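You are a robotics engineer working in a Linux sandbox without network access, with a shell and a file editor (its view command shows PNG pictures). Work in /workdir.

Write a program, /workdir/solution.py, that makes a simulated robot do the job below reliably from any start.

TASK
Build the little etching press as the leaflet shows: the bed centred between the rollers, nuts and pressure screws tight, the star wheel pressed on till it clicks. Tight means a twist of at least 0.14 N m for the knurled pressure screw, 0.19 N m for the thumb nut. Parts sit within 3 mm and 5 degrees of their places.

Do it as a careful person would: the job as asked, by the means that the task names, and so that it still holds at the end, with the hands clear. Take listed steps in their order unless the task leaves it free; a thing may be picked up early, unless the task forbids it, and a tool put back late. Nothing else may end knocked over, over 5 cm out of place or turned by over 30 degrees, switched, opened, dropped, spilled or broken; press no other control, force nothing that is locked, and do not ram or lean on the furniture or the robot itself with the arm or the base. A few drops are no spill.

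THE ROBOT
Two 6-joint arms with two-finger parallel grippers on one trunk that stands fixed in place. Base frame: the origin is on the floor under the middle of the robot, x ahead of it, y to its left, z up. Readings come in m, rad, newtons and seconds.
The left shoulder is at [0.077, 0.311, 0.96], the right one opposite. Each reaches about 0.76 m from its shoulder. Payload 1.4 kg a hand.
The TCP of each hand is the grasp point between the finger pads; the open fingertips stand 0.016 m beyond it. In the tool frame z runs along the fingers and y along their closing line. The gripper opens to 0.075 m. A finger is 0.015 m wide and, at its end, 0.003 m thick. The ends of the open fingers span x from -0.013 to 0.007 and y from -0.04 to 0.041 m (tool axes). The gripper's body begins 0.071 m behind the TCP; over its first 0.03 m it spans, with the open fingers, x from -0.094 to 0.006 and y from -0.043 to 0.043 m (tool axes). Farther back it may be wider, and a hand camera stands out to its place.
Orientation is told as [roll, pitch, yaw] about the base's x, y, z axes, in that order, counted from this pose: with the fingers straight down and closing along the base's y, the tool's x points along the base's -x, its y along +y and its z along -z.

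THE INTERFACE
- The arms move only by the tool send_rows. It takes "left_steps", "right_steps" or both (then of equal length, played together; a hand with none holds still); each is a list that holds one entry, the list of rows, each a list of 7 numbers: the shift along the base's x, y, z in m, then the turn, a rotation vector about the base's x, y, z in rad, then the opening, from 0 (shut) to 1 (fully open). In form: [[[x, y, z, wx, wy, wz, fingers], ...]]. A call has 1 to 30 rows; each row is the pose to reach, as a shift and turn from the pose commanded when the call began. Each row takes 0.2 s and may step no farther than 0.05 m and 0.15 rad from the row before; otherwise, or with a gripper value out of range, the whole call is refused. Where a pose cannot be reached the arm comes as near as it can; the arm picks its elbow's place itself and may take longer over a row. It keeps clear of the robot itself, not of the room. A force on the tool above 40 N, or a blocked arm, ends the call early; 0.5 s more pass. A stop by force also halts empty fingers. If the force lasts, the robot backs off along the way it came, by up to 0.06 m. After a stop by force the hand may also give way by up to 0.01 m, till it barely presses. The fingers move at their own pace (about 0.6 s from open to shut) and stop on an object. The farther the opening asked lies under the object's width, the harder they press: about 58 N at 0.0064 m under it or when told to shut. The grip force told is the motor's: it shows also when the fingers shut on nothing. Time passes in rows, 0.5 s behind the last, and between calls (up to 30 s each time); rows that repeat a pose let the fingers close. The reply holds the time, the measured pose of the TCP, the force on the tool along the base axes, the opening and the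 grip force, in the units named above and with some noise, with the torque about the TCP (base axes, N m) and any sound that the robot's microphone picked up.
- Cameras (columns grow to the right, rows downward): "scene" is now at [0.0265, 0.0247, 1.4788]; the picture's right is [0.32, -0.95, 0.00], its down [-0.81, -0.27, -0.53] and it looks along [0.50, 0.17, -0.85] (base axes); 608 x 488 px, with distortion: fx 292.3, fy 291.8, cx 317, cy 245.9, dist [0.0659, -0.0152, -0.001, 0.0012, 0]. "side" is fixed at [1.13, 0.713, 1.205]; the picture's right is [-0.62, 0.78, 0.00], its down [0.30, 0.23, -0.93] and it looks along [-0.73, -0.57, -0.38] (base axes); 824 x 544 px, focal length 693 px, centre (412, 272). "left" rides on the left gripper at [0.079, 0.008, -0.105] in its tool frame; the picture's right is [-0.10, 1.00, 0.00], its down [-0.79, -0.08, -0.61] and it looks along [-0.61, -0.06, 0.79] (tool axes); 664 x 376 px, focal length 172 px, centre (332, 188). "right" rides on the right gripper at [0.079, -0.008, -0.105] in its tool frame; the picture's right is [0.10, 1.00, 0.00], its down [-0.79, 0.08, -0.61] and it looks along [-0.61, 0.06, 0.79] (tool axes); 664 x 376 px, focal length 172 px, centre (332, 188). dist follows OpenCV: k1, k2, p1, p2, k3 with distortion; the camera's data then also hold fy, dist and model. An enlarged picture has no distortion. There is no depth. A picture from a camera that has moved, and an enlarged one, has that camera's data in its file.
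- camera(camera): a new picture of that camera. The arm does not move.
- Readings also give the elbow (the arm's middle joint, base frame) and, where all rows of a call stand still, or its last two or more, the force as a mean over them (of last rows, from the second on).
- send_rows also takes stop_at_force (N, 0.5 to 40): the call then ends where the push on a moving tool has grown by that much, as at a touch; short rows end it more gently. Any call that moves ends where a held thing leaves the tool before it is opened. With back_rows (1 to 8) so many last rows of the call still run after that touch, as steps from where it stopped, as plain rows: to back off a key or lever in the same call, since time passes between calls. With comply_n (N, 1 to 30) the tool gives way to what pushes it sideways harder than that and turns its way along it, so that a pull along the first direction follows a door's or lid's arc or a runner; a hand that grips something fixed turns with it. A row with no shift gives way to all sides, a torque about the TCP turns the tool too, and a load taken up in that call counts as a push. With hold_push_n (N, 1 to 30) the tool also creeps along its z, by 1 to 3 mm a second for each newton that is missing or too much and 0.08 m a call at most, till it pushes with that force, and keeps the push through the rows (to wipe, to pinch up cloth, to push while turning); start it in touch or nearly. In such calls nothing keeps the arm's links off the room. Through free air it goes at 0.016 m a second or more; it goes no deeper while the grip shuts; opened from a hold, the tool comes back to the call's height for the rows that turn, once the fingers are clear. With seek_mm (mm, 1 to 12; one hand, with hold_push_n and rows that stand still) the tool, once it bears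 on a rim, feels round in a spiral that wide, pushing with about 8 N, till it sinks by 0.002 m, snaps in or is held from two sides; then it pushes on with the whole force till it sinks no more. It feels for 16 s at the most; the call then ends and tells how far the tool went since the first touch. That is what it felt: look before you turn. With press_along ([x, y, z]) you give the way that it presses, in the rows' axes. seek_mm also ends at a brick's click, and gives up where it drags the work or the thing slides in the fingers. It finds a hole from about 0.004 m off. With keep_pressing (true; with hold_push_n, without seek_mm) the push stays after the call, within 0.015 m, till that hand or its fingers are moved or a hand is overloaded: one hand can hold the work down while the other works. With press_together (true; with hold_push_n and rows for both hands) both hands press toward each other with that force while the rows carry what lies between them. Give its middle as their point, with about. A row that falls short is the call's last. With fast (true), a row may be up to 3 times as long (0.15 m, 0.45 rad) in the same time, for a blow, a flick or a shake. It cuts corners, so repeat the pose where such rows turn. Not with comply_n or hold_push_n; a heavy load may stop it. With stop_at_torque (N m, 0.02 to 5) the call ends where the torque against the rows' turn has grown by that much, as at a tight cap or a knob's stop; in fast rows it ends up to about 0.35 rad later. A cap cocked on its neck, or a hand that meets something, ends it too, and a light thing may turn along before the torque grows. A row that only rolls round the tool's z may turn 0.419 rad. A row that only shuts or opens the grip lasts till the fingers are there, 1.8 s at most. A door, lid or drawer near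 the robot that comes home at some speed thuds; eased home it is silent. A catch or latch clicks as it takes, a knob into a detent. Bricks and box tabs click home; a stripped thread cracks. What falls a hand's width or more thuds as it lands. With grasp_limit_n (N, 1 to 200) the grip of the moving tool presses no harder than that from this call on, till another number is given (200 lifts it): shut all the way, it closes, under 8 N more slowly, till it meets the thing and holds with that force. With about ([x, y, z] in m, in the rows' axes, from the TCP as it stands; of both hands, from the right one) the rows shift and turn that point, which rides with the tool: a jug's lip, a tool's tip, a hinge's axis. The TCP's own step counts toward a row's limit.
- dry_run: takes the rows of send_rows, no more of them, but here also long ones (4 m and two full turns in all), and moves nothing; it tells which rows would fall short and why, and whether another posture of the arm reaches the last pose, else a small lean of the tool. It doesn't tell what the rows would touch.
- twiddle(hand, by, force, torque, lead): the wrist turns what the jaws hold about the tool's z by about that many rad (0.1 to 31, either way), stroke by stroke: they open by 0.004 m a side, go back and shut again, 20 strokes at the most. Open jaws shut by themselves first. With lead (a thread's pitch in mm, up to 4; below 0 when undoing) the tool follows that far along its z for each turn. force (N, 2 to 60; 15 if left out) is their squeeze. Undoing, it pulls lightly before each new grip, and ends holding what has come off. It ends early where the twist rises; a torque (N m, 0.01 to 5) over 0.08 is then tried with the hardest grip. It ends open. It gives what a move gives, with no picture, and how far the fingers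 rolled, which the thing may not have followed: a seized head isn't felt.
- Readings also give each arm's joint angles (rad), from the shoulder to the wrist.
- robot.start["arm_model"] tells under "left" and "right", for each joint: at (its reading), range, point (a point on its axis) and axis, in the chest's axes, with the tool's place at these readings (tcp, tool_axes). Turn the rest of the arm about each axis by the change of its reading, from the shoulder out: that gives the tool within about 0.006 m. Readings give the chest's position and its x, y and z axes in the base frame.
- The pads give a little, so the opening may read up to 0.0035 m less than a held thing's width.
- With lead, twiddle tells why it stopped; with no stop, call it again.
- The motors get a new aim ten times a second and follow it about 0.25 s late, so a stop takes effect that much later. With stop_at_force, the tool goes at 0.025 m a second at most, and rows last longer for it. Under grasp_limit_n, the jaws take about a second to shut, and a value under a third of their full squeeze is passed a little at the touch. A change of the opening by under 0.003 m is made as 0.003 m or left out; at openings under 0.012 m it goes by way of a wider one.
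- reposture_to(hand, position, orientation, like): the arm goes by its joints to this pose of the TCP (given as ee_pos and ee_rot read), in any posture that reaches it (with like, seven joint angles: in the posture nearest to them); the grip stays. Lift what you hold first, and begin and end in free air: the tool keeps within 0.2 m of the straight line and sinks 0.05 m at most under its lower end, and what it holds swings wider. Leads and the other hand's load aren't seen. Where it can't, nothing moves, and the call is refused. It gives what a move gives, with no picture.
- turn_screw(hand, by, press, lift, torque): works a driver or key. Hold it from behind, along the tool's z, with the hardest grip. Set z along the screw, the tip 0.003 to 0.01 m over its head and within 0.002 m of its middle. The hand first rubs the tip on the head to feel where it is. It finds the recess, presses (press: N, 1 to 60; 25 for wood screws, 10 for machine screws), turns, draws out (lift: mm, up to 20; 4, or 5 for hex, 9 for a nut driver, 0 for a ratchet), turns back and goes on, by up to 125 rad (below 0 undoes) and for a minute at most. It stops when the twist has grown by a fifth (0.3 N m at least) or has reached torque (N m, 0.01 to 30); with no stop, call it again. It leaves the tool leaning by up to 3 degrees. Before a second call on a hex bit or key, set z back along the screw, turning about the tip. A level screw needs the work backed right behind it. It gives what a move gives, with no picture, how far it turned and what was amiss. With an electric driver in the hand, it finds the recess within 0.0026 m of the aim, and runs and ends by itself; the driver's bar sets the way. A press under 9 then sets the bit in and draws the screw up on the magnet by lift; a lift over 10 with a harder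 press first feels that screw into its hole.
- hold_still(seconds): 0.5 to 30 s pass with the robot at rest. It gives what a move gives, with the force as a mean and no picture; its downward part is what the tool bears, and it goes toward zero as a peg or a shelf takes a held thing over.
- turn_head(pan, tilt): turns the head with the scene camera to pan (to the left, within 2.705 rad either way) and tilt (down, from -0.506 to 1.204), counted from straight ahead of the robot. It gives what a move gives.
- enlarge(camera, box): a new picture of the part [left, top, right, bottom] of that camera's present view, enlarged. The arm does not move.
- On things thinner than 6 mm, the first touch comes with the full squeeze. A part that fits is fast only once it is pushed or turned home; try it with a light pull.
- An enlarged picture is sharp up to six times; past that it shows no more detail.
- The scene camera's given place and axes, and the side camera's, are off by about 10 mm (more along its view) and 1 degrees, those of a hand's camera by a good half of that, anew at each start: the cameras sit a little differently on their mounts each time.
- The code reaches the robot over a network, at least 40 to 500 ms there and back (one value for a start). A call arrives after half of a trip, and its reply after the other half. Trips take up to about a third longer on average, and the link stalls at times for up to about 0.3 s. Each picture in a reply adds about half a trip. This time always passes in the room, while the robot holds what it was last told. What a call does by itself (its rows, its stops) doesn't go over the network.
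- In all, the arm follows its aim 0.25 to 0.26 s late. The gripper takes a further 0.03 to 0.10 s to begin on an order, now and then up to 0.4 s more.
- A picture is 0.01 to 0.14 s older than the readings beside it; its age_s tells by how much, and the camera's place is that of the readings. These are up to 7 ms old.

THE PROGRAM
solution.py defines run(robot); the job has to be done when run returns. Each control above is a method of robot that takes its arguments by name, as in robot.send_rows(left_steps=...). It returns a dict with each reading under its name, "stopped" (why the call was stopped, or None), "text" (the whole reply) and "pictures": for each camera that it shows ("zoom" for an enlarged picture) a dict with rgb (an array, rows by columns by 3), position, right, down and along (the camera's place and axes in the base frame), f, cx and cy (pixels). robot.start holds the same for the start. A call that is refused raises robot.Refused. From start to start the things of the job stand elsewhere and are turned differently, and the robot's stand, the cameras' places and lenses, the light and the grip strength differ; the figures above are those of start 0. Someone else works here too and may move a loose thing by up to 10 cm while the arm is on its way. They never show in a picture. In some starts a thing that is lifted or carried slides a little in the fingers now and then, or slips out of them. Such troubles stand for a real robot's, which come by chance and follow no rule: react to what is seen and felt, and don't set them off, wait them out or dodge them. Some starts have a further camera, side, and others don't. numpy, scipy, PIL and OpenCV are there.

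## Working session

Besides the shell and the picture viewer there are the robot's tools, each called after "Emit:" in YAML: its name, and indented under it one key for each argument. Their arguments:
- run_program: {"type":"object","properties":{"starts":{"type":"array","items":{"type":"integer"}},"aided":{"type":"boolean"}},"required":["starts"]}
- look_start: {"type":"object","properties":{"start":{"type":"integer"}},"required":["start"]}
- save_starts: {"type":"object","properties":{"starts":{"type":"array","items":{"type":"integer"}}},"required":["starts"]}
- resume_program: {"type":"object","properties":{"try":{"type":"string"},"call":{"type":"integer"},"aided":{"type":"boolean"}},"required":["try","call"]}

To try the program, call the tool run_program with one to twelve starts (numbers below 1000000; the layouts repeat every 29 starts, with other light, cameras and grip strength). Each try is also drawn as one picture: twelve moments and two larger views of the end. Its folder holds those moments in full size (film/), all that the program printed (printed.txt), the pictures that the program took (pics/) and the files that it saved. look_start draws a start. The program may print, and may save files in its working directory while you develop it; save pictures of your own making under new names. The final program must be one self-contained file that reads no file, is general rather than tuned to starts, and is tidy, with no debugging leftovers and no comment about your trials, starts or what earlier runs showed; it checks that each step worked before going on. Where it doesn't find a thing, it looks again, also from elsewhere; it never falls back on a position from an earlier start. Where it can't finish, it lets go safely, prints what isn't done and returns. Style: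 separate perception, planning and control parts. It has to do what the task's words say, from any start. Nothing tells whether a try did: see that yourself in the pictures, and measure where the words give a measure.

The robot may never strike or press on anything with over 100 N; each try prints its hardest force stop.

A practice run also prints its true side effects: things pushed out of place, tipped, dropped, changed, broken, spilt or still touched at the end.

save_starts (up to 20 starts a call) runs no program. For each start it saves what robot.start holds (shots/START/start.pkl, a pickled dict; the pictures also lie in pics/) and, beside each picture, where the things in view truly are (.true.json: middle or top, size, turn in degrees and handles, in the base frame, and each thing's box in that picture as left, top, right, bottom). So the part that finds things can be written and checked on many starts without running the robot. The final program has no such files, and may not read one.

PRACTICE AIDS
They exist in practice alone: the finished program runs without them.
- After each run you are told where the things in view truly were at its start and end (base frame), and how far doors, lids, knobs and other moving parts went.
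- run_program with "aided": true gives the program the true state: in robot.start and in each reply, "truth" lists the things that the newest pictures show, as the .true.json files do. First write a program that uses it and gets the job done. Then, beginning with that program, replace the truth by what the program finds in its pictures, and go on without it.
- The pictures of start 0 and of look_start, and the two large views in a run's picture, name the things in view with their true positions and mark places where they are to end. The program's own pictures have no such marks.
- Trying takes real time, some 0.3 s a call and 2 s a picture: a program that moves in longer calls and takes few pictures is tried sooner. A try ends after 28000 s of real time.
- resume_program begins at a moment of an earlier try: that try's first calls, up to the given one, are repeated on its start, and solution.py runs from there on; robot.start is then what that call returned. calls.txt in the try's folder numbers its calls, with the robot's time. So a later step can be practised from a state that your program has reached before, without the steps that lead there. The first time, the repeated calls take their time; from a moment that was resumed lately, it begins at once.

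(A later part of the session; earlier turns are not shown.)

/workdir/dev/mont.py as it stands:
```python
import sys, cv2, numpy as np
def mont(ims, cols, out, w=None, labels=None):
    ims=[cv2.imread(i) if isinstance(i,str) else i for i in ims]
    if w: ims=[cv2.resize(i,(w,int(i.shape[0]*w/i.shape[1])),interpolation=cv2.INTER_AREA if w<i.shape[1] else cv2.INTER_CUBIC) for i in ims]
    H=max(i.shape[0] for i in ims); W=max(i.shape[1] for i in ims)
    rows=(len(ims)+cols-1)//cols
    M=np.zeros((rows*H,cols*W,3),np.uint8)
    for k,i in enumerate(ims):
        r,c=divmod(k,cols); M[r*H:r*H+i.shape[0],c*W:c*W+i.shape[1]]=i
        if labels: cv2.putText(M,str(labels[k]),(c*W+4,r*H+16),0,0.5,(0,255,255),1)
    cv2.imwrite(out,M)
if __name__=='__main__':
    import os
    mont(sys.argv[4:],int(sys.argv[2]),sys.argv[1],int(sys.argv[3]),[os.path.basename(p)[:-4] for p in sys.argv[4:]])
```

```bash
cd /workdir; cat src/l_worker.py
```

```text
# ======================================================================================
# Control: taking parts and seating them
# ======================================================================================
class Mishap(Exception):
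    """A move that did not work out."""


ENTRY_GAP, SUNK, HARDEST_GRIP = 0.0035, 0.0035, 200
LEANS = (0, -0.6, 0.6, -1, 1)
SEATED_PLAY = variances([0.002] * 3, [0.02] * 3)
PICK_SLACK = slackness((1, 1, 1), (2, 2, 2))
WEIGHTS = {DRIVE_ROLLER: 2.6, PRESSURE_ROLLER: 2.6, BED: 1.5}


class Worker:
    """The robot's two arms and its eyes at the bench."""

    def __init__(self, robot):
        self.calibration = Calibration(robot.start)
        self.bench = Bench(self.calibration)
        self.eyes = Eyes(robot, self.calibration, self.bench)
        self.arms = {hand: Arm(robot, hand, self.calibration) for hand in HANDS}
        left, right = self.arms.values()
        left.other, right.other = right, left
        left.anchor_both()

    @property
    def chains(self):
        return {hand: arm.chain for hand, arm in self.arms.items()}

    def move(self, arm, goal, opening=None, spare=0.0):
        """Goes to a posture, over the things on the table."""
        balls = hand_balls(arm.hand, max(arm.width, opening or 0))
        if arm.held:
            balls = np.concatenate([balls, solid_balls(placed_solids(arm.held.kind, arm.grip))])
        path = self.bench.room().route(arm.chain, arm.q, goal, balls + [0, 0, 0, spare])
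        if not arm.glide(path, opening=opening):
            raise Mishap(f"the {arm.hand} arm was stopped on its way: {arm.stopped}")

    def park(self, arm):
        if np.abs(arm.q - parked(arm.chain)).max() > 0.15:
            self.move(arm, parked(arm.chain))

    def park_both(self):
        for arm in self.arms.values():
            self.park(arm)

    def travel(self, arm, goal, opening=None, spare=0.0):
        """Moves one arm to the work once the other is out of the way."""
        self.park(arm.other)
        self.move(arm, goal, opening, spare)

    def prepare(self):
        """Finds the stand, learns the errors of arms and cameras from views of it, and finds the parts."""
        bench, eyes = self.bench, self.eyes
        for arm in self.arms.values():
            arm.glide(densified(arm.chain, [arm.q, parked(arm.chain)], 0.01))
        eyes.turn_head(0.1, 1.0)
        if not eyes.find_stand():
            raise Mishap("the stand is not in sight")
        for arm in self.arms.values():
            views = viewpoints(arm.chain, self.calibration.mount(arm.hand), bench.room(),
                               apply(bench.stand, STAND.middle), (0.27, 0.33), bench.table + 0.21)
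            for q, opening in zip(varied(views, arm.q, 6), (0.075, 0.055, 0.035, 0.02, 0.045, 0.075)):
                self.travel(arm, q, opening, 0.015)
                eyes.track_fingers(arm)
                eyes.track_stand(eyes.shot_of(arm, STAND, bench.stand, 0.02))
            self.park(arm)
        self.calibration.pin_stand()
        self.look_round()

    def look_round(self):
        """With the arms out of sight, brings the bench up to date from the head."""
        eyes = self.eyes
        self.park_both()
        if eyes.follow_stand(None) is None and not eyes.find_stand_again():
            raise Mishap("the stand is not in sight")
        shots = eyes.overview()
        eyes.drop_moved(shots)
        eyes.add_missing(None, shots)
        eyes.add_carriers()
        self.bench.note_ground()

    def face(self, arm, target):
        """Brings the camera of an empty hand to where it has a good view of a point; tells whether it could."""
        q = None if arm.held else lookout(self.bench, arm.chain, self.calibration.mount(arm.hand), target)
        if q is not None:
            self.travel(arm, q, FULL_OPENING, 0.01)
        return q is not None

    def look_into(self, seat):
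        """Looks from the head and from the hands for a lost part in a seat; gives its pose on the stand, or None."""
        for arm in (None, *self.arms.values()):
            if arm is None or self.face(arm, apply(self.bench.stand @ seat.at, seat.kind.bounds[-1] * EZ)):
                height = self.eyes.in_seat(arm, seat)
                if height is not None:
                    return moved(seat.at, height * seat.out)
        return None

    def search(self):
        """Looks with the hands' cameras for the parts that are lacking, first behind the stand."""
        bench = self.bench
        targets = [apply(bench.stand, point) for point in ((0.17, 0, 0), (0.1, 0.14, 0), (0.1, -0.14, 0))]
        targets += [(x, y, bench.table) for x, y in ((0.55, -0.3), (0.55, 0.35), (0.33, -0.1), (0.33, 0.2))]
        for target, arm in itertools.product(np.array(targets), self.arms.values()):
            if not bench.lacking():
                break
            if self.face(arm, target):
                shot = self.eyes.shot(arm, target + np.array(list(itertools.product((-0.12, 0.12), (-0.12, 0.12), [0]))))
                self.eyes.add_missing(arm, [shot])

    def recover(self):
        """After a mishap: lets go of what is not truly held, draws the hands away and looks again."""
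        for arm in self.arms.values():
            if arm.held:
                arm.set_fingers(0.0)
            if arm.held and arm.width < 0.004:
                self.bench.things.remove(arm.held)
                arm.held, arm.load = None, (np.zeros(3), 0.0)
            if arm.tool[2, 3] < self.bench.table + 0.25:
                arm.set_fingers(0.0 if arm.held else max(arm.width + RELEASE_SPARE, 0.03))
                arm.straight(arm.chain.tool(raised(arm.chain, arm.q, arm.tool[2, 3] + 0.03)), 0.01, free=False)
        self.look_round()

    def sees_grip(self, arm):
        return self.eyes.in_hand(arm, self.eyes.shot_of(arm, arm.held.kind, arm.tool @ arm.grip))

    def take(self, transfer):
        """Picks up a loose part; returns the arm that holds it."""
        arm, thing, grasp, kind = self.arms[transfer.hand], transfer.thing, transfer.grasp, transfer.thing.kind
        log('TRANSFER', kind.name, transfer.hand, transfer.worth, 'makeshift' * transfer.makeshift, None if transfer.spot is None else transfer.spot[:2, 3], 'tilt', math.acos(-transfer.grasp[2, 2]) / DEG)
        planned = thing.at @ grasp
        self.travel(arm, arm.chain.joints(moved(planned, PICK_HOVER * EZ)), transfer.opening)
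        for height, look in ((0.022, self.eyes.relocate), (0.0, self.eyes.confirm), (0.0, self.eyes.confirm)):
            if not look(arm, thing):
                self.bench.things.remove(thing)
                raise Mishap(f"the {kind.name} is not where it was")
            grasp = min(kind.alike @ grasp, key=lambda g: apart(thing.at @ g, planned)[1])
            goal = moved(thing.at @ grasp, height * EZ)
            if apart(goal, planned)[1] > 0.25:
                raise Mishap(f"the {kind.name} does not lie as it seemed to")
            if apart(goal, arm.tool)[0] > 0.004:
                arm.straight(goal, 0.01)
            arm.settle(goal, PINCH, PICK_SLACK, 4 if height == 0 else 0)
            log('take',height,(pose_twist(inverse(goal)@arm.tool)*1000).round(1),arm.force)
        if norm(apply(goal, PINCH) - apply(arm.tool, PINCH)) > 0.006:
            raise Mishap(f"the hand does not get to the {kind.name}")
        arm.set_fingers(0.0, grasp_limit_n=HARDEST_GRIP)
        log('width',arm.width,arm.force)
        least, most = (0.008, 0.04) if transfer.makeshift else (kind.width - 0.005, kind.width + 0.003)
        if not least < arm.width < most:
            raise Mishap(f"the fingers missed the {kind.name}")
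        arm.held, arm.grip, thing.carried = thing, inverse(arm.tool) @ thing.at, True
        arm.load = apply(arm.grip, kind.middle), WEIGHTS.get(kind, 0.0)
        goal = moved(arm.tool, PICK_HOVER * EZ)
        arm.straight(goal, 0.01)
        log('lifted',(pose_twist(inverse(goal)@arm.tool)*1000).round(1),arm.force,arm.moment,(arm.q-arm.chain.joints(goal))*1000)
        if arm.width < 0.004 or not self.sees_grip(arm) and not transfer.makeshift:
            raise Mishap(f"the {kind.name} is not in the hand")
        return arm

    def set_down(self, arm, spot):
        """Leaves the held part at a spot on the table."""
        kind = arm.held.kind
        grasps = kind.alike @ inverse(arm.grip)
        goal = spot @ grasps[middling(resting_ease(self.bench.room(), arm.chain, spot, grasps, arm.width + RELEASE_SPARE))]
        self.travel(arm, arm.chain.joints(moved(goal, PICK_HOVER * EZ)))
        arm.straight(moved(goal, 0.006 * EZ), 0.01)
        arm.straight(moved(goal, -0.004 * EZ), 0.004, free=False)
        log('down',(pose_twist(inverse(goal)@arm.tool)*1000).round(1),arm.force)
        finger_under = abs(arm.tool[2, 1]) > 0.5
        thing = self.release(arm, PICK_HOVER * (-arm.tool[:3, 2] if finger_under else EZ))
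        thing.at, thing.rest = spot, min(kind.rests, key=lambda rest: abs(rest.axes[2, 2] - spot[2, 2]) + rest.lift)
        if not self.eyes.relocate(arm, thing, 0.02):
            self.bench.things.remove(thing)
            raise Mishap(f"the {kind.name} did not stay where it was put")

    def seen_stand(self, arm):
        stand = self.eyes.follow_stand(arm)
        if stand is None:
            raise Mishap("the stand is not where it was")
        return stand

    def sight(self, arm, seat, stand):
        """From one close picture the grip anew, and the stand's pose as it bears on the seat."""
        kind = seat.kind
        reach = np.maximum(np.abs(kind.bounds) * 1.3, 0.026) * np.sign(kind.bounds - kind.middle) * [1, 1, 0]
        around = apply(moved(stand @ seat.at, stand[:3, :3] @ seat.out * (seat.entry - 0.026)), reach)
        shot = self.eyes.shot(arm, np.concatenate([around, apply(arm.tool @ arm.grip, kind.bounds)]))
        if not self.eyes.in_hand(arm, shot):
            raise Mishap(f"the {kind.name} is not in the hand")
        shot.near[1] = kind.mesh.without_edges().at(inverse(self.calibration.mount(arm.hand)) @ arm.grip)
        seen = self.eyes.stand_nearby(shot, stand)
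        if seen is None:
            return self.seen_stand(arm)
        return self.eyes.studs(shot, seen) if kind is NUT else seen

    def line_up(self, arm, seat, turn, stand, aside=np.zeros(3)):
        """Brings the held part to just before the seat's entry; returns the stand's pose as seen from there."""
        for _ in range(5):
            stand = self.sight(arm, seat, stand)
            out, point = stand[:3, :3] @ seat.out, arm.grip[:3, 3]
            throat = moved(stand @ seat.at @ turn @ inverse(arm.grip), seat.throat * out + aside)
            before_it = seat.entry + ENTRY_GAP - seat.throat
            goal = arm.dipped(throat, point, -before_it) if seat.upright else moved(throat, before_it * out)
            log('line',rel(arm,seat,turn,stand,seat.entry+ENTRY_GAP))
            if not arm.reaches(goal):
                raise Mishap(f"the {seat.kind.name} has slid in the fingers")
            before = arm.tool
            if np.any(np.greater(apart(goal, arm.tool), (0.004, 0.15))):
                arm.straight(goal, 0.006 + 0.02 * apart(goal, arm.tool)[1])
            arm.settle(goal, point, slackness(*seat.slack, stand))
            log('  ->',rel(arm,seat,turn,stand,seat.entry+ENTRY_GAP))
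            if norm(apply(before, point) - apply(arm.tool, point)) < 0.0025:
                break
        return stand

    def offset(self, arm, seat, stand):
        return (arm.tool @ arm.grip - stand @ seat.at)[:3, 3]

    def height(self, arm, seat, stand):
        """How far the held part is from its seat, along the way there."""
        return self.offset(arm, seat, stand) @ stand[:3, :3] @ seat.out

    def depthward(self, arm):
        """The level direction along the hand camera's view, in which that measures worst."""
        return unit((arm.tool @ self.calibration.mount(arm.hand))[:3, 2] * [1, 1, 0])

    def asides(self, arm):
        """Shifts of the aim for one try after another."""
        deep = self.depthward(arm)
        return [(deep * far + np.cross(EZ, deep) * wide) / 1000 for far, wide in
                ((0, 0), (0, 0), (0, 0), (-0.9, 0), (0.9, 0), (0, 0.7), (0, -0.7), (-1.8, 0), (1.8, 0))]

    def bring(self, arm, seat):
        """Carries the held part to the seat's hover; returns the turn that it will sit in."""
        stand, turn = self.bench.stand, seating_turn(self.bench, arm.chain, seat, arm.grip)
        goal = moved(stand @ seat.at @ turn @ inverse(arm.grip), stand[:3, :3] @ seat.out * seat.hover)
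        if not arm.reaches(goal):
            raise Mishap(f"the {seat.kind.name} has slid in the fingers")
        self.travel(arm, arm.chain.joints(goal))
        return turn

    def coax(self, arm, seat, stand, height):
        """Bears on the held part, straight down and to either side; tells whether it sank below a height."""
        for lean in LEANS:
            if self.height(arm, seat, stand) > height:
                push = 3 * (lean * stand[:3, 0] - EZ)
                arm.press(moved(arm.tool, 0.0006 * push), arm.grip[:3, 3], push)
                log('coax', lean, self.height(arm, seat, stand) * 1000, arm.force)
        return self.height(arm, seat, stand) <= height

    def lower(self, arm, seat, turn, stand):
        """Lowers the held part in stages; tells whether it got as far as the hand can take it."""
        home, point = stand @ seat.at @ turn @ inverse(arm.grip), arm.grip[:3, 3]
        heights = np.arange(0, seat.fall + 0.004, 0.002)
        gaps_, _ = self.bench.room().clearance(arm.chain, arm.chain.joints(moved(home, heights[:, None] * EZ)),
                                               hand_balls(arm.hand, arm.width + RELEASE_SPARE))
        last = max(heights[gaps_ < 0.001] + 0.002, default=0) if seat.fall else 0
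        drop = self.height(arm, seat, stand) - seat.throat + SUNK + 0.002
        arm.press(arm.dipped(arm.tool, point, drop), point, np.zeros(3), 4)
        log('dip',rel(arm,seat,turn,stand),arm.force)
        if not self.coax(arm, seat, stand, seat.throat - SUNK):
            return False
        for height in list(np.arange(seat.throat - 0.014, last + 0.008, -0.03)) + [last + 0.003]:
            arm.straight(moved(home, height * EZ), 0.005, free=False, stop_at_force=10)
            log('lower',height,rel(arm,seat,turn,stand),arm.force)
            if not self.coax(arm, seat, stand, min(height + 0.008, seat.throat - SUNK - 0.004)):
                return False
        if seat.kind is BED:
            arm.settle(arm.dipped(home, point, -0.003), point, slackness(*seat.slack, stand), 3)
            arm.press(arm.dipped(arm.tool, point, self.height(arm, seat, stand) + 0.001), point, np.zeros(3))
            log('bed',rel(arm,seat,turn,stand),arm.force)
        for force in (0, 2, 4):
            if self.height(arm, seat, stand) > last + 0.001:
                arm.press(moved(home, last * EZ), point, -force * EZ)
                log('press',force,rel(arm,seat,turn,stand),arm.force)
        x, y, z = apply(inverse(stand @ seat.at), apply(arm.tool, point))
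        return z < max(last, seat.fall) + 0.006 and math.hypot(x, y) < 0.007 and arm.width > seat.kind.width - 0.005

    def draw_back(self, arm, seat, stand):
        """Takes the held part out of the seat again, to a little before its entry; tells whether it came."""
        out = stand[:3, :3] @ seat.out
        arm.straight(moved(arm.tool, (seat.entry + 0.007 - self.height(arm, seat, stand)) * out), 0.008, free=False)
        log('drawn back', seat.kind.name, (self.height(arm, seat, stand) - seat.entry) * 1000)
        return self.height(arm, seat, stand) > seat.entry

    def release(self, arm, way):
        """Opens the fingers a little and draws the hand back by a shift."""
        thing, arm.held, arm.load = arm.held, None, (np.zeros(3), 0.0)
        thing.at, thing.carried, thing.rest = arm.tool @ arm.grip, False, thing.kind.rests[0]
        arm.follow([arm.q], free=False, hold=0)
        arm.set_fingers(arm.width + RELEASE_SPARE + 0.001)
        arm.straight(moved(arm.tool, way), 0.012)
        return thing

    def set_in(self, arm, seat):
        """Lowers the held part into a seat where it rests by its weight."""
        turn = self.bring(arm, seat)
        stand = self.seen_stand(arm)
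        for aside in self.asides(arm)[1:]:
            stand = self.line_up(arm, seat, turn, stand, aside)
            if self.lower(arm, seat, turn, stand):
                break
            self.draw_back(arm, seat, stand)
        else:
            raise Mishap(f"the {seat.kind.name} does not go in")
        thing = self.release(arm, seat.hover * EZ)
        thing.at, thing.fitted = seat.at, True
        self.true_up(arm, thing, seat)

    def survey(self, arm, thing, seat):
        """Where a camera sees a fitted part and its seat; one that doesn't show counts as where it was felt."""
        home = self.seen_stand(arm) @ seat.at
        shot = self.eyes.shot_of(arm, thing.kind, home)
        screen = shot.screen(self.bench, thing.kind, home, [thing])
        at = self.eyes.closely(shot, thing.kind.mesh, home, SEATED_PLAY, screen, 0.012)
        log('seated', None if at is None else (pose_twist(inverse(home) @ at) * 1000).round(1))
        return home if at is None else pose(home[:3, :3], at[:3, 3]), home

    def true_up(self, arm, thing, seat):
        """While a part is seen to be off its seat, takes hold of it again and moves it there."""
        limits = [0.0016 if thing.kind is BED else 0.0035, 0.0035, 0.003]
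        for _ in range(5):
            at, home = self.survey(arm, thing, seat)
            if (np.abs(apply(inverse(home), at[:3, 3])) < limits).all():
                thing.at = seat.at
                return
            transfer = regrasp(self.bench, self.chains, thing, at)
            if transfer is None:
                break
            arm = self.arms[transfer.hand]
            self.travel(arm, arm.chain.joints(moved(at @ transfer.grasp, PICK_HOVER * EZ)), transfer.opening)
            at, home = self.survey(arm, thing, seat)
            arm.straight(at @ transfer.grasp, 0.01)
            arm.settle(at @ transfer.grasp, PINCH, PICK_SLACK)
            arm.set_fingers(0.0, grasp_limit_n=HARDEST_GRIP)
            for force in (0, 1, 2, 4, 6):
                at, home = self.survey(arm, thing, seat)
                way = home[:3, :3] @ (apply(inverse(home), at[:3, 3]) * ([-1, 0, 0] if thing.kind is BED else -1))
                if norm(way) < 0.5 * limits[0]:
                    break
                arm.press(moved(arm.tool, way), PINCH, force * unit(way))
            arm.follow([arm.q], free=False, hold=0)
            arm.set_fingers(transfer.opening)
            arm.straight(moved(arm.tool, PICK_HOVER * EZ), 0.012)
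        raise Mishap(f"the {thing.kind.name} does not sit true")
```

```bash
cd /workdir; sed -n 565,602p runs/048_start27/log.txt | cut -c1-230; cat src/k_arm.py
```

```text
[ 512  754.0  947] SNAPSHOT 9 call 512
[ 512  754.0  948] TRANSFER thumb nut left 1.177  None tilt 15.000
[ 514  760.9  952] lying 212 left thumb nut r0 0.76 e61 f698 [314.8, 24.5, 736.1] 0.0
[ 515  762.7  953] take 0.022 [1.7, -0.5, -0.1, 3.2, 1.9, -2.2] [0.1, 0.4, 0.6]
[ 516  762.7  953] close 213 left thumb nut 0.64 n249 f846 [0.3, 0.2, 0.3, 0.5, -1.8, 8.0]
[ 519  767.1  955] take 0.000 [0.0, 0.2, -1.4, -2.7, -2.8, 2.7] [-0.8, 1.7, 4.4]
[ 520  767.1  956] close 214 left thumb nut 0.66 n252 f797 [0.3, 0.6, 0.7, -1.7, 1.3, 2.1]
[ 520  767.1  956] take 0.000 [-0.4, -0.0, -0.6, -2.7, -2.8, 2.7] [-0.8, 1.7, 4.4]
[ 521  768.8  957] width 0.024 [-0.1, -0.7, 0.5]
[ 522  771.1  959] lifted [-0.1, 0.5, 0.3, 2.0, -0.1, -0.0] [-0.2, -0.1, -2.1] [0.0, 0.0, 0.01] [-1.0, 3.24, -4.14, 2.68, -1.46, -1.35]
[ 523  771.1  960] close 215 left thumb nut 0.71 n208 f797 [0.0, 0.1, 0.9, -13.9, -11.6, -3.1]
[ 523  771.1  960] bring ease 1.963
[ 525  777.1  967] track 216 left 0.77 n370 f259 innov [-0.3, 1.8, 0.6, 3.2, 0.7, 1.4] resid [-0.2, 1.3, 0.6, 2.6, 0.6, 1.0]
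[ 526  777.1  968] close 217 left thumb nut 0.70 n200 f752 [0.1, 0.6, 0.6, 2.6, -12.0, -0.6]
[ 526  777.1  969] close 218 left  0.67 n228 f752 [-0.0, 0.2, -0.1, 1.3, -0.1, -0.7]
[ 526  777.1  969] studs 0.756 197 [-0.33, -0.04, -0.02, -0.03, -0.15, 0.0]
[ 526  777.1  969] line [0.5, -0.2, 5.6, -1.6, 6.0, 1.8]
[ 532  785.6  978]   -> [0.3, -0.5, -1.0, 3.3, -7.3, -59.2]
[ 533  785.6  978] close 219 left thumb nut 0.69 n214 f801 [-0.0, 0.2, 0.1, 4.1, -11.1, -1.0]
[ 533  785.6  978] close 220 left  0.73 n219 f801 [0.4, -1.6, 0.4, -0.8, -0.3, -2.2]
[ 533  785.6  979] studs 0.789 148 [-0.19, -0.02, 0.0, -0.06, -0.05, -0.1]
[ 533  785.6  979] line [-0.1, 0.8, -1.2, 1.1, -1.6, -56.9]
[ 536  789.8  983]   -> [0.4, -0.1, -0.7, -3.8, -4.6, -41.5]
[ 537  791.1  985] dip 0 [-0.7, -0.1, 5.4, -2.9, 11.8, -42.7] [-1.7, 0.8, -0.5]
[ 538  791.1  986] close 221 left thumb nut 0.70 n229 f855 [-0.0, -0.1, -0.1, -3.5, -11.5, -0.9]
[ 538  791.1  986] close 222 left  0.71 n201 f855 [-0.7, -0.2, -0.3, 0.6, -1.5, -1.9]
[ 538  791.1  986] studs 0.776 155 [-0.34, -0.07, -0.04, 0.01, -0.13, 0.05]
[ 538  791.1  986] seen [0.6, 0.2, 5.7, -1.5, 12.7, -40.8]
[ 539  794.1  994] first turn 117.012
[ 540  795.4  998] pull 6.290 [-0.2, 0.2, -0.7]
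[ 544  798.8 1001] TRUTH released [([0.49, 0.263, 0.914], -33.0, 58)] F [-1.1, -0.7, -1.4] M [-0.01, -0.03, -0.01] w 0.0328 0.000
[ 544  798.8 1001] stroke left 105.370 -114.630 5.000
[ 548  803.9 1005] track 223 left 0.78 n305 f283 innov [-1.6, -1.6, 0.2, -0.7, 2.7, -5.7] resid [-1.3, -1.2, 0.1, -0.6, 2.4, -3.2]
[ 549  803.9 1006] close 224 left thumb nut 0.32 n250 f864 None
[ 549  803.9 1006] MISHAP the thumb nut is not on its thread
[ 549  803.9 1006] SNAPSHOT mishap549 call 549
[ 553  811.1 1011] track 225 scene 0.78 n426 f1119 innov [0.0, -0.5, 0.2, -0.1, 0.5, -0.3] resid [0.0, -0.1, 0.0, -0.0, -0.0, -0.1]
[ 557  811.1 1015] lying 226 scene bearing block r0 0.72 e25 f1389 [617.4, 339.2, 738.6] 126.5
# ======================================================================================
# Control: one soft arm with friction in its joints
# ======================================================================================
FULL_OPENING = 0.075
STIFFNESS = np.array([80.0, 80.0, 80.0, 10.0, 10.0, 10.0])
FRICTION_LAG = np.array([0.006, 0.004, 0.006, 0.007, 0.01, 0.008])
LAG_BY_LEVER, SAG_BY_LEVER = np.array([0, 0.047, 0.022, 0.055, 0.08, 0]), np.array([0, 0.014, 0.013, 0.06, 0.1, 0])
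HAND_CENTRE = np.array([-0.044, 0, -0.1])
DRAG = np.array([0, 0, 0, 0.13, 0.13, 0.13])
ROW_TIME, MOST_BIAS = 0.2, 0.02
SHOULDER_JOINT = np.eye(6)[1]
SCATTER = np.array([0.0025, 0.004, 0.0045, 0.0035, 0.0025, 0.002])
JOINT_SETS = [np.array(chosen) for chosen in itertools.product((False, True), repeat=6)][1:]


class Arm:
    """Follows postures. Each aim leads its posture by the joint's friction, by what the load bends it, and
    by the time (DRAG) that the wrist's joints trail the others."""

    def __init__(self, robot, hand, calibration):
        self.robot, self.hand, self.calibration = robot, hand, calibration
        self.bias, self.lead = np.zeros(6), np.zeros(6)
        self.load, self.held, self.grip = (np.zeros(3), 0.0), None, None
        self.other, self.stopped = None, None
        self._read(robot.start)
        self.command, self.opening = read_pose(robot.start, hand), self.width

    def _read(self, reply):
        self.reply, self.q = reply, joint_angles(self.hand, read_pose(reply, self.hand))
        self.width, self.heard = reply[self.hand + "_gripper_width"], str(reply.get("heard", ""))
        self.force, self.moment = (np.array(reply[self.hand + key]) for key in ("_contact_force", "_moment"))

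    @property
    def chain(self):
        return self.calibration.chain(self.hand)

    @property
    def tool(self):
        return self.chain.tool(self.q)

    def reaches(self, tool):
        return self.chain.margin(self.chain.joints(tool)) > 0

    def _play(self, poses, openings, **options):
        """Sends commanded poses as rows; tells whether all of them ran."""
        rows, last = [], self.command
        for m, opening in zip(poses, openings):
            distance, angle = apart(last, m)
            count = int(max(distance / 0.049, angle / 0.147) / (3 if options.get("fast") else 1)) + 1
            rows += [(step, opening) for step in between(last, m, np.arange(1, count + 1) / count)]
            last = m
        for first in range(0, len(rows), 30):
            batch, origin = rows[first:first + 30], self.command
            steps = [np.r_[m[:3, 3] - origin[:3, 3], rotvec(m[:3, :3] @ origin[:3, :3].T),
                           np.clip(opening / FULL_OPENING, 0, 1)].tolist() for m, opening in batch]
            self._read(self.robot.send_rows(**{self.hand + "_steps": [steps]}, **options))
            self.command, self.opening = batch[-1]
            self.stopped = self.reply["stopped"] or ("out of reach" if "out of reach" in self.reply["text"] else None)
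            if self.stopped:
                self.anchor_both()
                return False
        return True

    def anchor_both(self):
        """A stop leaves both arms' commanded poses unknown, so the poses that they are in are commanded anew."""
        reply = self.reply
        for arm in (self, self.other):
            arm._read(reply)
            arm.command, heard = read_pose(reply, arm.hand), arm.heard
            place, turn, joints = (reply[arm.hand + key] for key in ("_ee_pos", "_ee_rot", "_joint angles"))
            with contextlib.suppress(self.robot.Refused):
                reply = self.robot.reposture_to(hand=arm.hand, position=place, orientation=turn, like=joints)
            arm._read(reply)
            arm.heard += heard

    def bend(self, q, point, force, moment=(0, 0, 0)):
        """How far the aims must lead for the tool to exert this force at a point of its own, and this moment."""
        return self.chain.jacobian(q, point).T @ np.r_[force, moment] / STIFFNESS

    def follow(self, postures, opening=None, lead=0.0, free=True, hold=1, **options):
        """Goes through the postures, one a row. lead is added to the aims; free means that nothing is touched."""
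        postures = within_limits(np.array(list(postures) + [postures[-1]] * hold))
        ways, way, anchor = [], np.zeros(6), self.q
        for q in postures:
            going = np.abs(q - anchor) > 0.0012
            way, anchor = np.where(going, np.sign(q - anchor), way), np.where(going, q, anchor)
            ways.append(way)
        point, weight = self.load
        levers = np.array([self.chain.jacobian(q, HAND_CENTRE)[2] for q in postures])
        sag = SAG_BY_LEVER * levers + np.array([self.bend(q, point, weight * EZ) for q in postures])
        lag = (FRICTION_LAG + LAG_BY_LEVER * np.abs(levers)) * np.array(ways)
        lead = np.concatenate([lead, np.repeat(lead[-1:], hold, 0)]) if np.ndim(lead) == 2 else lead
        speeds = np.zeros_like(postures)
        speeds[:-1] = (postures[1:] - np.r_[[self.q], postures[:-2]][:len(postures) - 1]) / (2 * ROW_TIME)
        aims = within_limits(postures + self.bias + lag + DRAG * speeds + sag + lead)
        opening, self.lead = self.opening if opening is None else opening, np.broadcast_to(lead, aims.shape)[-1]
        ran = self._play(tool_pose(self.hand, aims), np.broadcast_to(opening, len(aims)), **options)
        if ran and free and "leant on" not in self.reply["text"] and self.chain.margin(postures[-1]) > 0.1:
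            lesson = np.clip(postures[-1] - self.q, -0.012, 0.012) * np.abs(way)
            self.bias = np.clip(self.bias + (0.35 if len(postures) < 9 else 0.15) * lesson, -MOST_BIAS, MOST_BIAS)
        return ran

    def glide(self, path, pace=0.04, **options):
        """Goes along a path at up to pace metres a row, easing in and out."""
        path = np.array(path)
        run = path_lengths(self.chain, path)
        count = int(run[-1] / pace) + 3
        speeds = np.minimum(np.minimum(np.arange(1, count + 1) / 2, np.arange(count, 0, -1) / 4), 1)
        while speeds.sum() * pace < run[-1]:
            speeds = np.insert(speeds, np.argmax(speeds), 1)
        return self.follow(resampled(path, run, run[-1] * np.cumsum(speeds) / speeds.sum()), **options)

    def straight(self, goal, pace=0.015, **options):
        return self.glide(self.chain.joints(between(self.tool, goal, np.linspace(0, 1, 9))), pace, **options)

    def press(self, goal, point, force, rows=3, **options):
        """Goes the short way to a tool pose and bears on what is there with a force at a point of the tool."""
        shares = np.arange(1, rows + 1)[:, None] / rows
        q = self.chain.joints(goal)
        lead = self.lead + shares * (self.bend(q, point, force) - self.lead)
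        return self.follow(self.q + shares * (q - self.q), lead=lead, free=False, **options)

    def dipped(self, tool, point, drop):
        """The tool pose after the shoulder alone has let a point of the tool sink: the steadiest way down."""
        q = self.chain.joints(tool)
        return self.chain.tool(q - SHOULDER_JOINT * drop / self.chain.jacobian(q, point)[2, 1])

    def nudge(self, goal, point, slack):
        """One correction toward a tool pose by those joints that help more than their scatter harms.

        slack tells how much each of the point's shifts and the tool's turns matters; false if none helps."""
        now = self.tool
        error = slack @ np.r_[apply(goal, point) - apply(now, point), rotvec(goal[:3, :3] @ now[:3, :3].T)]
        slopes = slack @ self.chain.jacobian(self.q, point)
        best = max(error @ error, 1.0) * 0.9, None
        for chosen in JOINT_SETS:
            some, step = slopes[:, chosen], np.zeros(6)
            step[chosen] = np.linalg.solve(some.T @ some + np.eye(chosen.sum()) / 0.05 ** 2, some.T @ error)
            cost = ((error - slopes @ step) ** 2).sum() + 0.5 * ((some * SCATTER[chosen]) ** 2).sum()
            if cost < best[0] and np.abs(step[chosen]).min() > 0.0013:
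                best = cost, step
        if error @ error < 1 or best[1] is None:
            return False
        self.follow([self.q + 0.6 * best[1], self.q + best[1]])
        return True

    def settle(self, goal, point, slack, tries=5):
        for _ in range(tries):
            if not self.nudge(goal, point, slack):
                break

    def set_fingers(self, opening, **options):
        """Moves the fingers while the joints rest."""
        rows = int(abs(opening - self.width) / 0.02) + 2
        return self.follow([self.q] * rows, opening, free=False, hold=0, **options)


def slackness(shifts, turns_, axes=np.eye(3)):
    """Weights for nudge from the errors (mm, degrees) that may stay along and about the axes."""
    sizes = np.r_[np.array(shifts) / 1000, np.array(turns_) * DEG]
    return np.kron(np.eye(2), axes[:3, :3].T) / sizes[:, None]
```

```bash
cd /workdir/dev; cat ovm.py; ls ../runs/048_start27/ov | sed -n 220,232p; sed -n 602,640p ../runs/048_start27/log.txt | cut -c1-200; python ovm.py 3 520 048:27:221 048:27:223 048:27:224
```

```text
import sys,glob
from mont import mont
fs=[];lab=[]
for a in sys.argv[3:]:
    r,s,i=a.split(':');d=glob.glob(f'/workdir/runs/{int(r):03d}_start{s}')[0];fs.append(f'{d}/ov/{int(i):04d}.jpg');lab.append(a)
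mont(fs,int(sys.argv[1]),'/workdir/dev/v/a.png',int(sys.argv[2]),lab)
0220.jpg
0221.jpg
0222.jpg
0223.jpg
0224.jpg
0225.jpg
0226.jpg
0227.jpg
0228.jpg
0229.jpg
0230.jpg
0231.jpg
0232.jpg
[ 557  811.1 1015] lying 226 scene bearing block r0 0.72 e25 f1389 [617.4, 339.2, 738.6] 126.5
[ 557  811.1 1015] lying 227 scene thumb nut r0 0.53 e3 f1389 [620.8, 348.6, 738.7] 0.0
[ 557  811.1 1015] lying 228 scene bearing block r0 0.72 e24 f1389 [617.5, 339.2, 738.8] 127.0
[ 557  811.1 1015] lying 229 scene bearing block r22 0.65 e14 f1389 [619.0, 343.3, 739.9] -149.9
[ 557  811.1 1015] lying 230 scene bearing block r90 0.73 e16 f1389 [608.4, 332.8, 751.8] 29.7
[ 557  811.1 1015] lying 231 scene bearing block r90 0.82 e13 f1389 [607.5, 330.8, 750.7] 119.0
[ 557  811.1 1015] lying 232 scene thumb nut r0 0.58 e5 f1389 [620.4, 347.5, 739.8] 0.0
[ 557  811.1 1015] lying 233 scene thumb nut r42 0.54 e3 f1389 [622.0, 354.0, 742.4] -101.5
[ 557  811.1 1015] lying 234 scene thumb nut r90 0.85 e14 f1389 [622.4, 336.8, 752.2] 117.4
[ 557  811.1 1015] lying 235 scene thumb nut r179 0.53 e5 f1389 [624.6, 351.2, 753.9] 180.0
[ 558  811.1 1018] lying 236 scene bearing block r0 0.55 e13 f1389 [615.6, 342.4, 738.7] 131.3
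[ 558  811.1 1018] lying 237 scene thumb nut r0 0.57 e5 f1389 [620.7, 347.9, 739.2] 0.0
[ 558  811.1 1018] lying 238 scene bearing block r0 0.57 e15 f1389 [615.3, 342.2, 739.1] 130.9
[ 558  811.1 1018] lying 239 scene bearing block r22 0.57 e8 f1389 [611.7, 339.0, 739.9] 29.4
[ 558  811.1 1019] lying 240 scene bearing block r90 0.62 e13 f1389 [607.8, 336.9, 750.5] 30.6
[ 558  811.1 1019] lying 241 scene bearing block r90 0.76 e12 f1389 [608.0, 332.1, 749.8] 116.9
[ 558  811.1 1019] lying 242 scene thumb nut r0 0.56 e5 f1389 [620.4, 347.7, 739.6] 0.0
[ 558  811.1 1019] lying 243 scene thumb nut r42 0.53 e4 f1389 [621.6, 347.1, 744.3] 37.2
[ 558  811.1 1019] lying 244 scene thumb nut r90 0.74 e11 f1389 [624.2, 338.0, 751.9] 129.4
[ 558  811.1 1019] lying 245 scene thumb nut r179 0.52 e5 f1389 [624.8, 351.2, 753.8] 180.0
[ 559  811.1 1020] lying 246 scene bearing block r0 0.57 e16 f1389 [614.7, 343.1, 738.7] 124.5
[ 559  811.1 1020] lying 247 scene thumb nut r0 0.59 e6 f1389 [620.8, 348.0, 739.0] 0.0
[ 559  811.1 1020] lying 248 scene bearing block r0 0.58 e17 f1389 [614.2, 343.1, 739.3] 123.0
[ 559  811.1 1020] lying 249 scene bearing block r22 0.56 e9 f1389 [614.7, 341.9, 740.6] -64.5
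[ 559  811.1 1020] lying 250 scene bearing block r90 0.71 e15 f1389 [608.4, 332.9, 751.9] 29.3
[ 559  811.1 1020] lying 251 scene bearing block r90 0.63 e11 f1389 [604.7, 337.3, 750.0] 122.2
[ 559  811.1 1020] lying 252 scene thumb nut r0 0.59 e6 f1389 [620.6, 347.9, 739.3] 0.0
[ 559  811.1 1020] lying 253 scene thumb nut r90 0.62 e10 f1389 [618.7, 343.9, 751.1] 120.5
[ 559  811.1 1020] lying 254 scene thumb nut r179 0.54 e6 f1389 [624.5, 351.2, 753.9] 180.0
[ 560  811.1 1021] lying 255 scene bearing block r0 0.57 e16 f1390 [614.5, 343.3, 738.8] 123.0
[ 560  811.1 1021] lying 256 scene thumb nut r0 0.63 e5 f1390 [623.8, 344.3, 738.5] 0.0
[ 560  811.1 1022] lying 257 scene bearing block r0 0.57 e16 f1390 [614.2, 343.0, 739.3] 123.0
[ 560  811.1 1022] lying 258 scene bearing block r22 0.48 e4 f1390 [614.9, 340.8, 740.0] 113.2
[ 560  811.1 1022] lying 259 scene bearing block r90 0.66 e17 f1390 [607.7, 336.7, 750.5] 30.9
[ 560  811.1 1022] lying 260 scene bearing block r90 0.62 e11 f1390 [607.9, 351.7, 749.9] 37.4
[ 560  811.1 1022] lying 261 scene thumb nut r0 0.61 e5 f1390 [623.7, 344.3, 738.6] 0.0
[ 560  811.1 1022] lying 262 scene thumb nut r42 0.53 e3 f1390 [621.9, 353.8, 742.8] -101.4
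[ 560  811.1 1022] lying 263 scene thumb nut r90 0.75 e11 f1390 [624.4, 338.1, 751.7] 129.5
[ 560  811.1 1022] lying 264 scene thumb nut r179 0.52 e5 f1390 [624.7, 351.1, 753.9] 180.0
```

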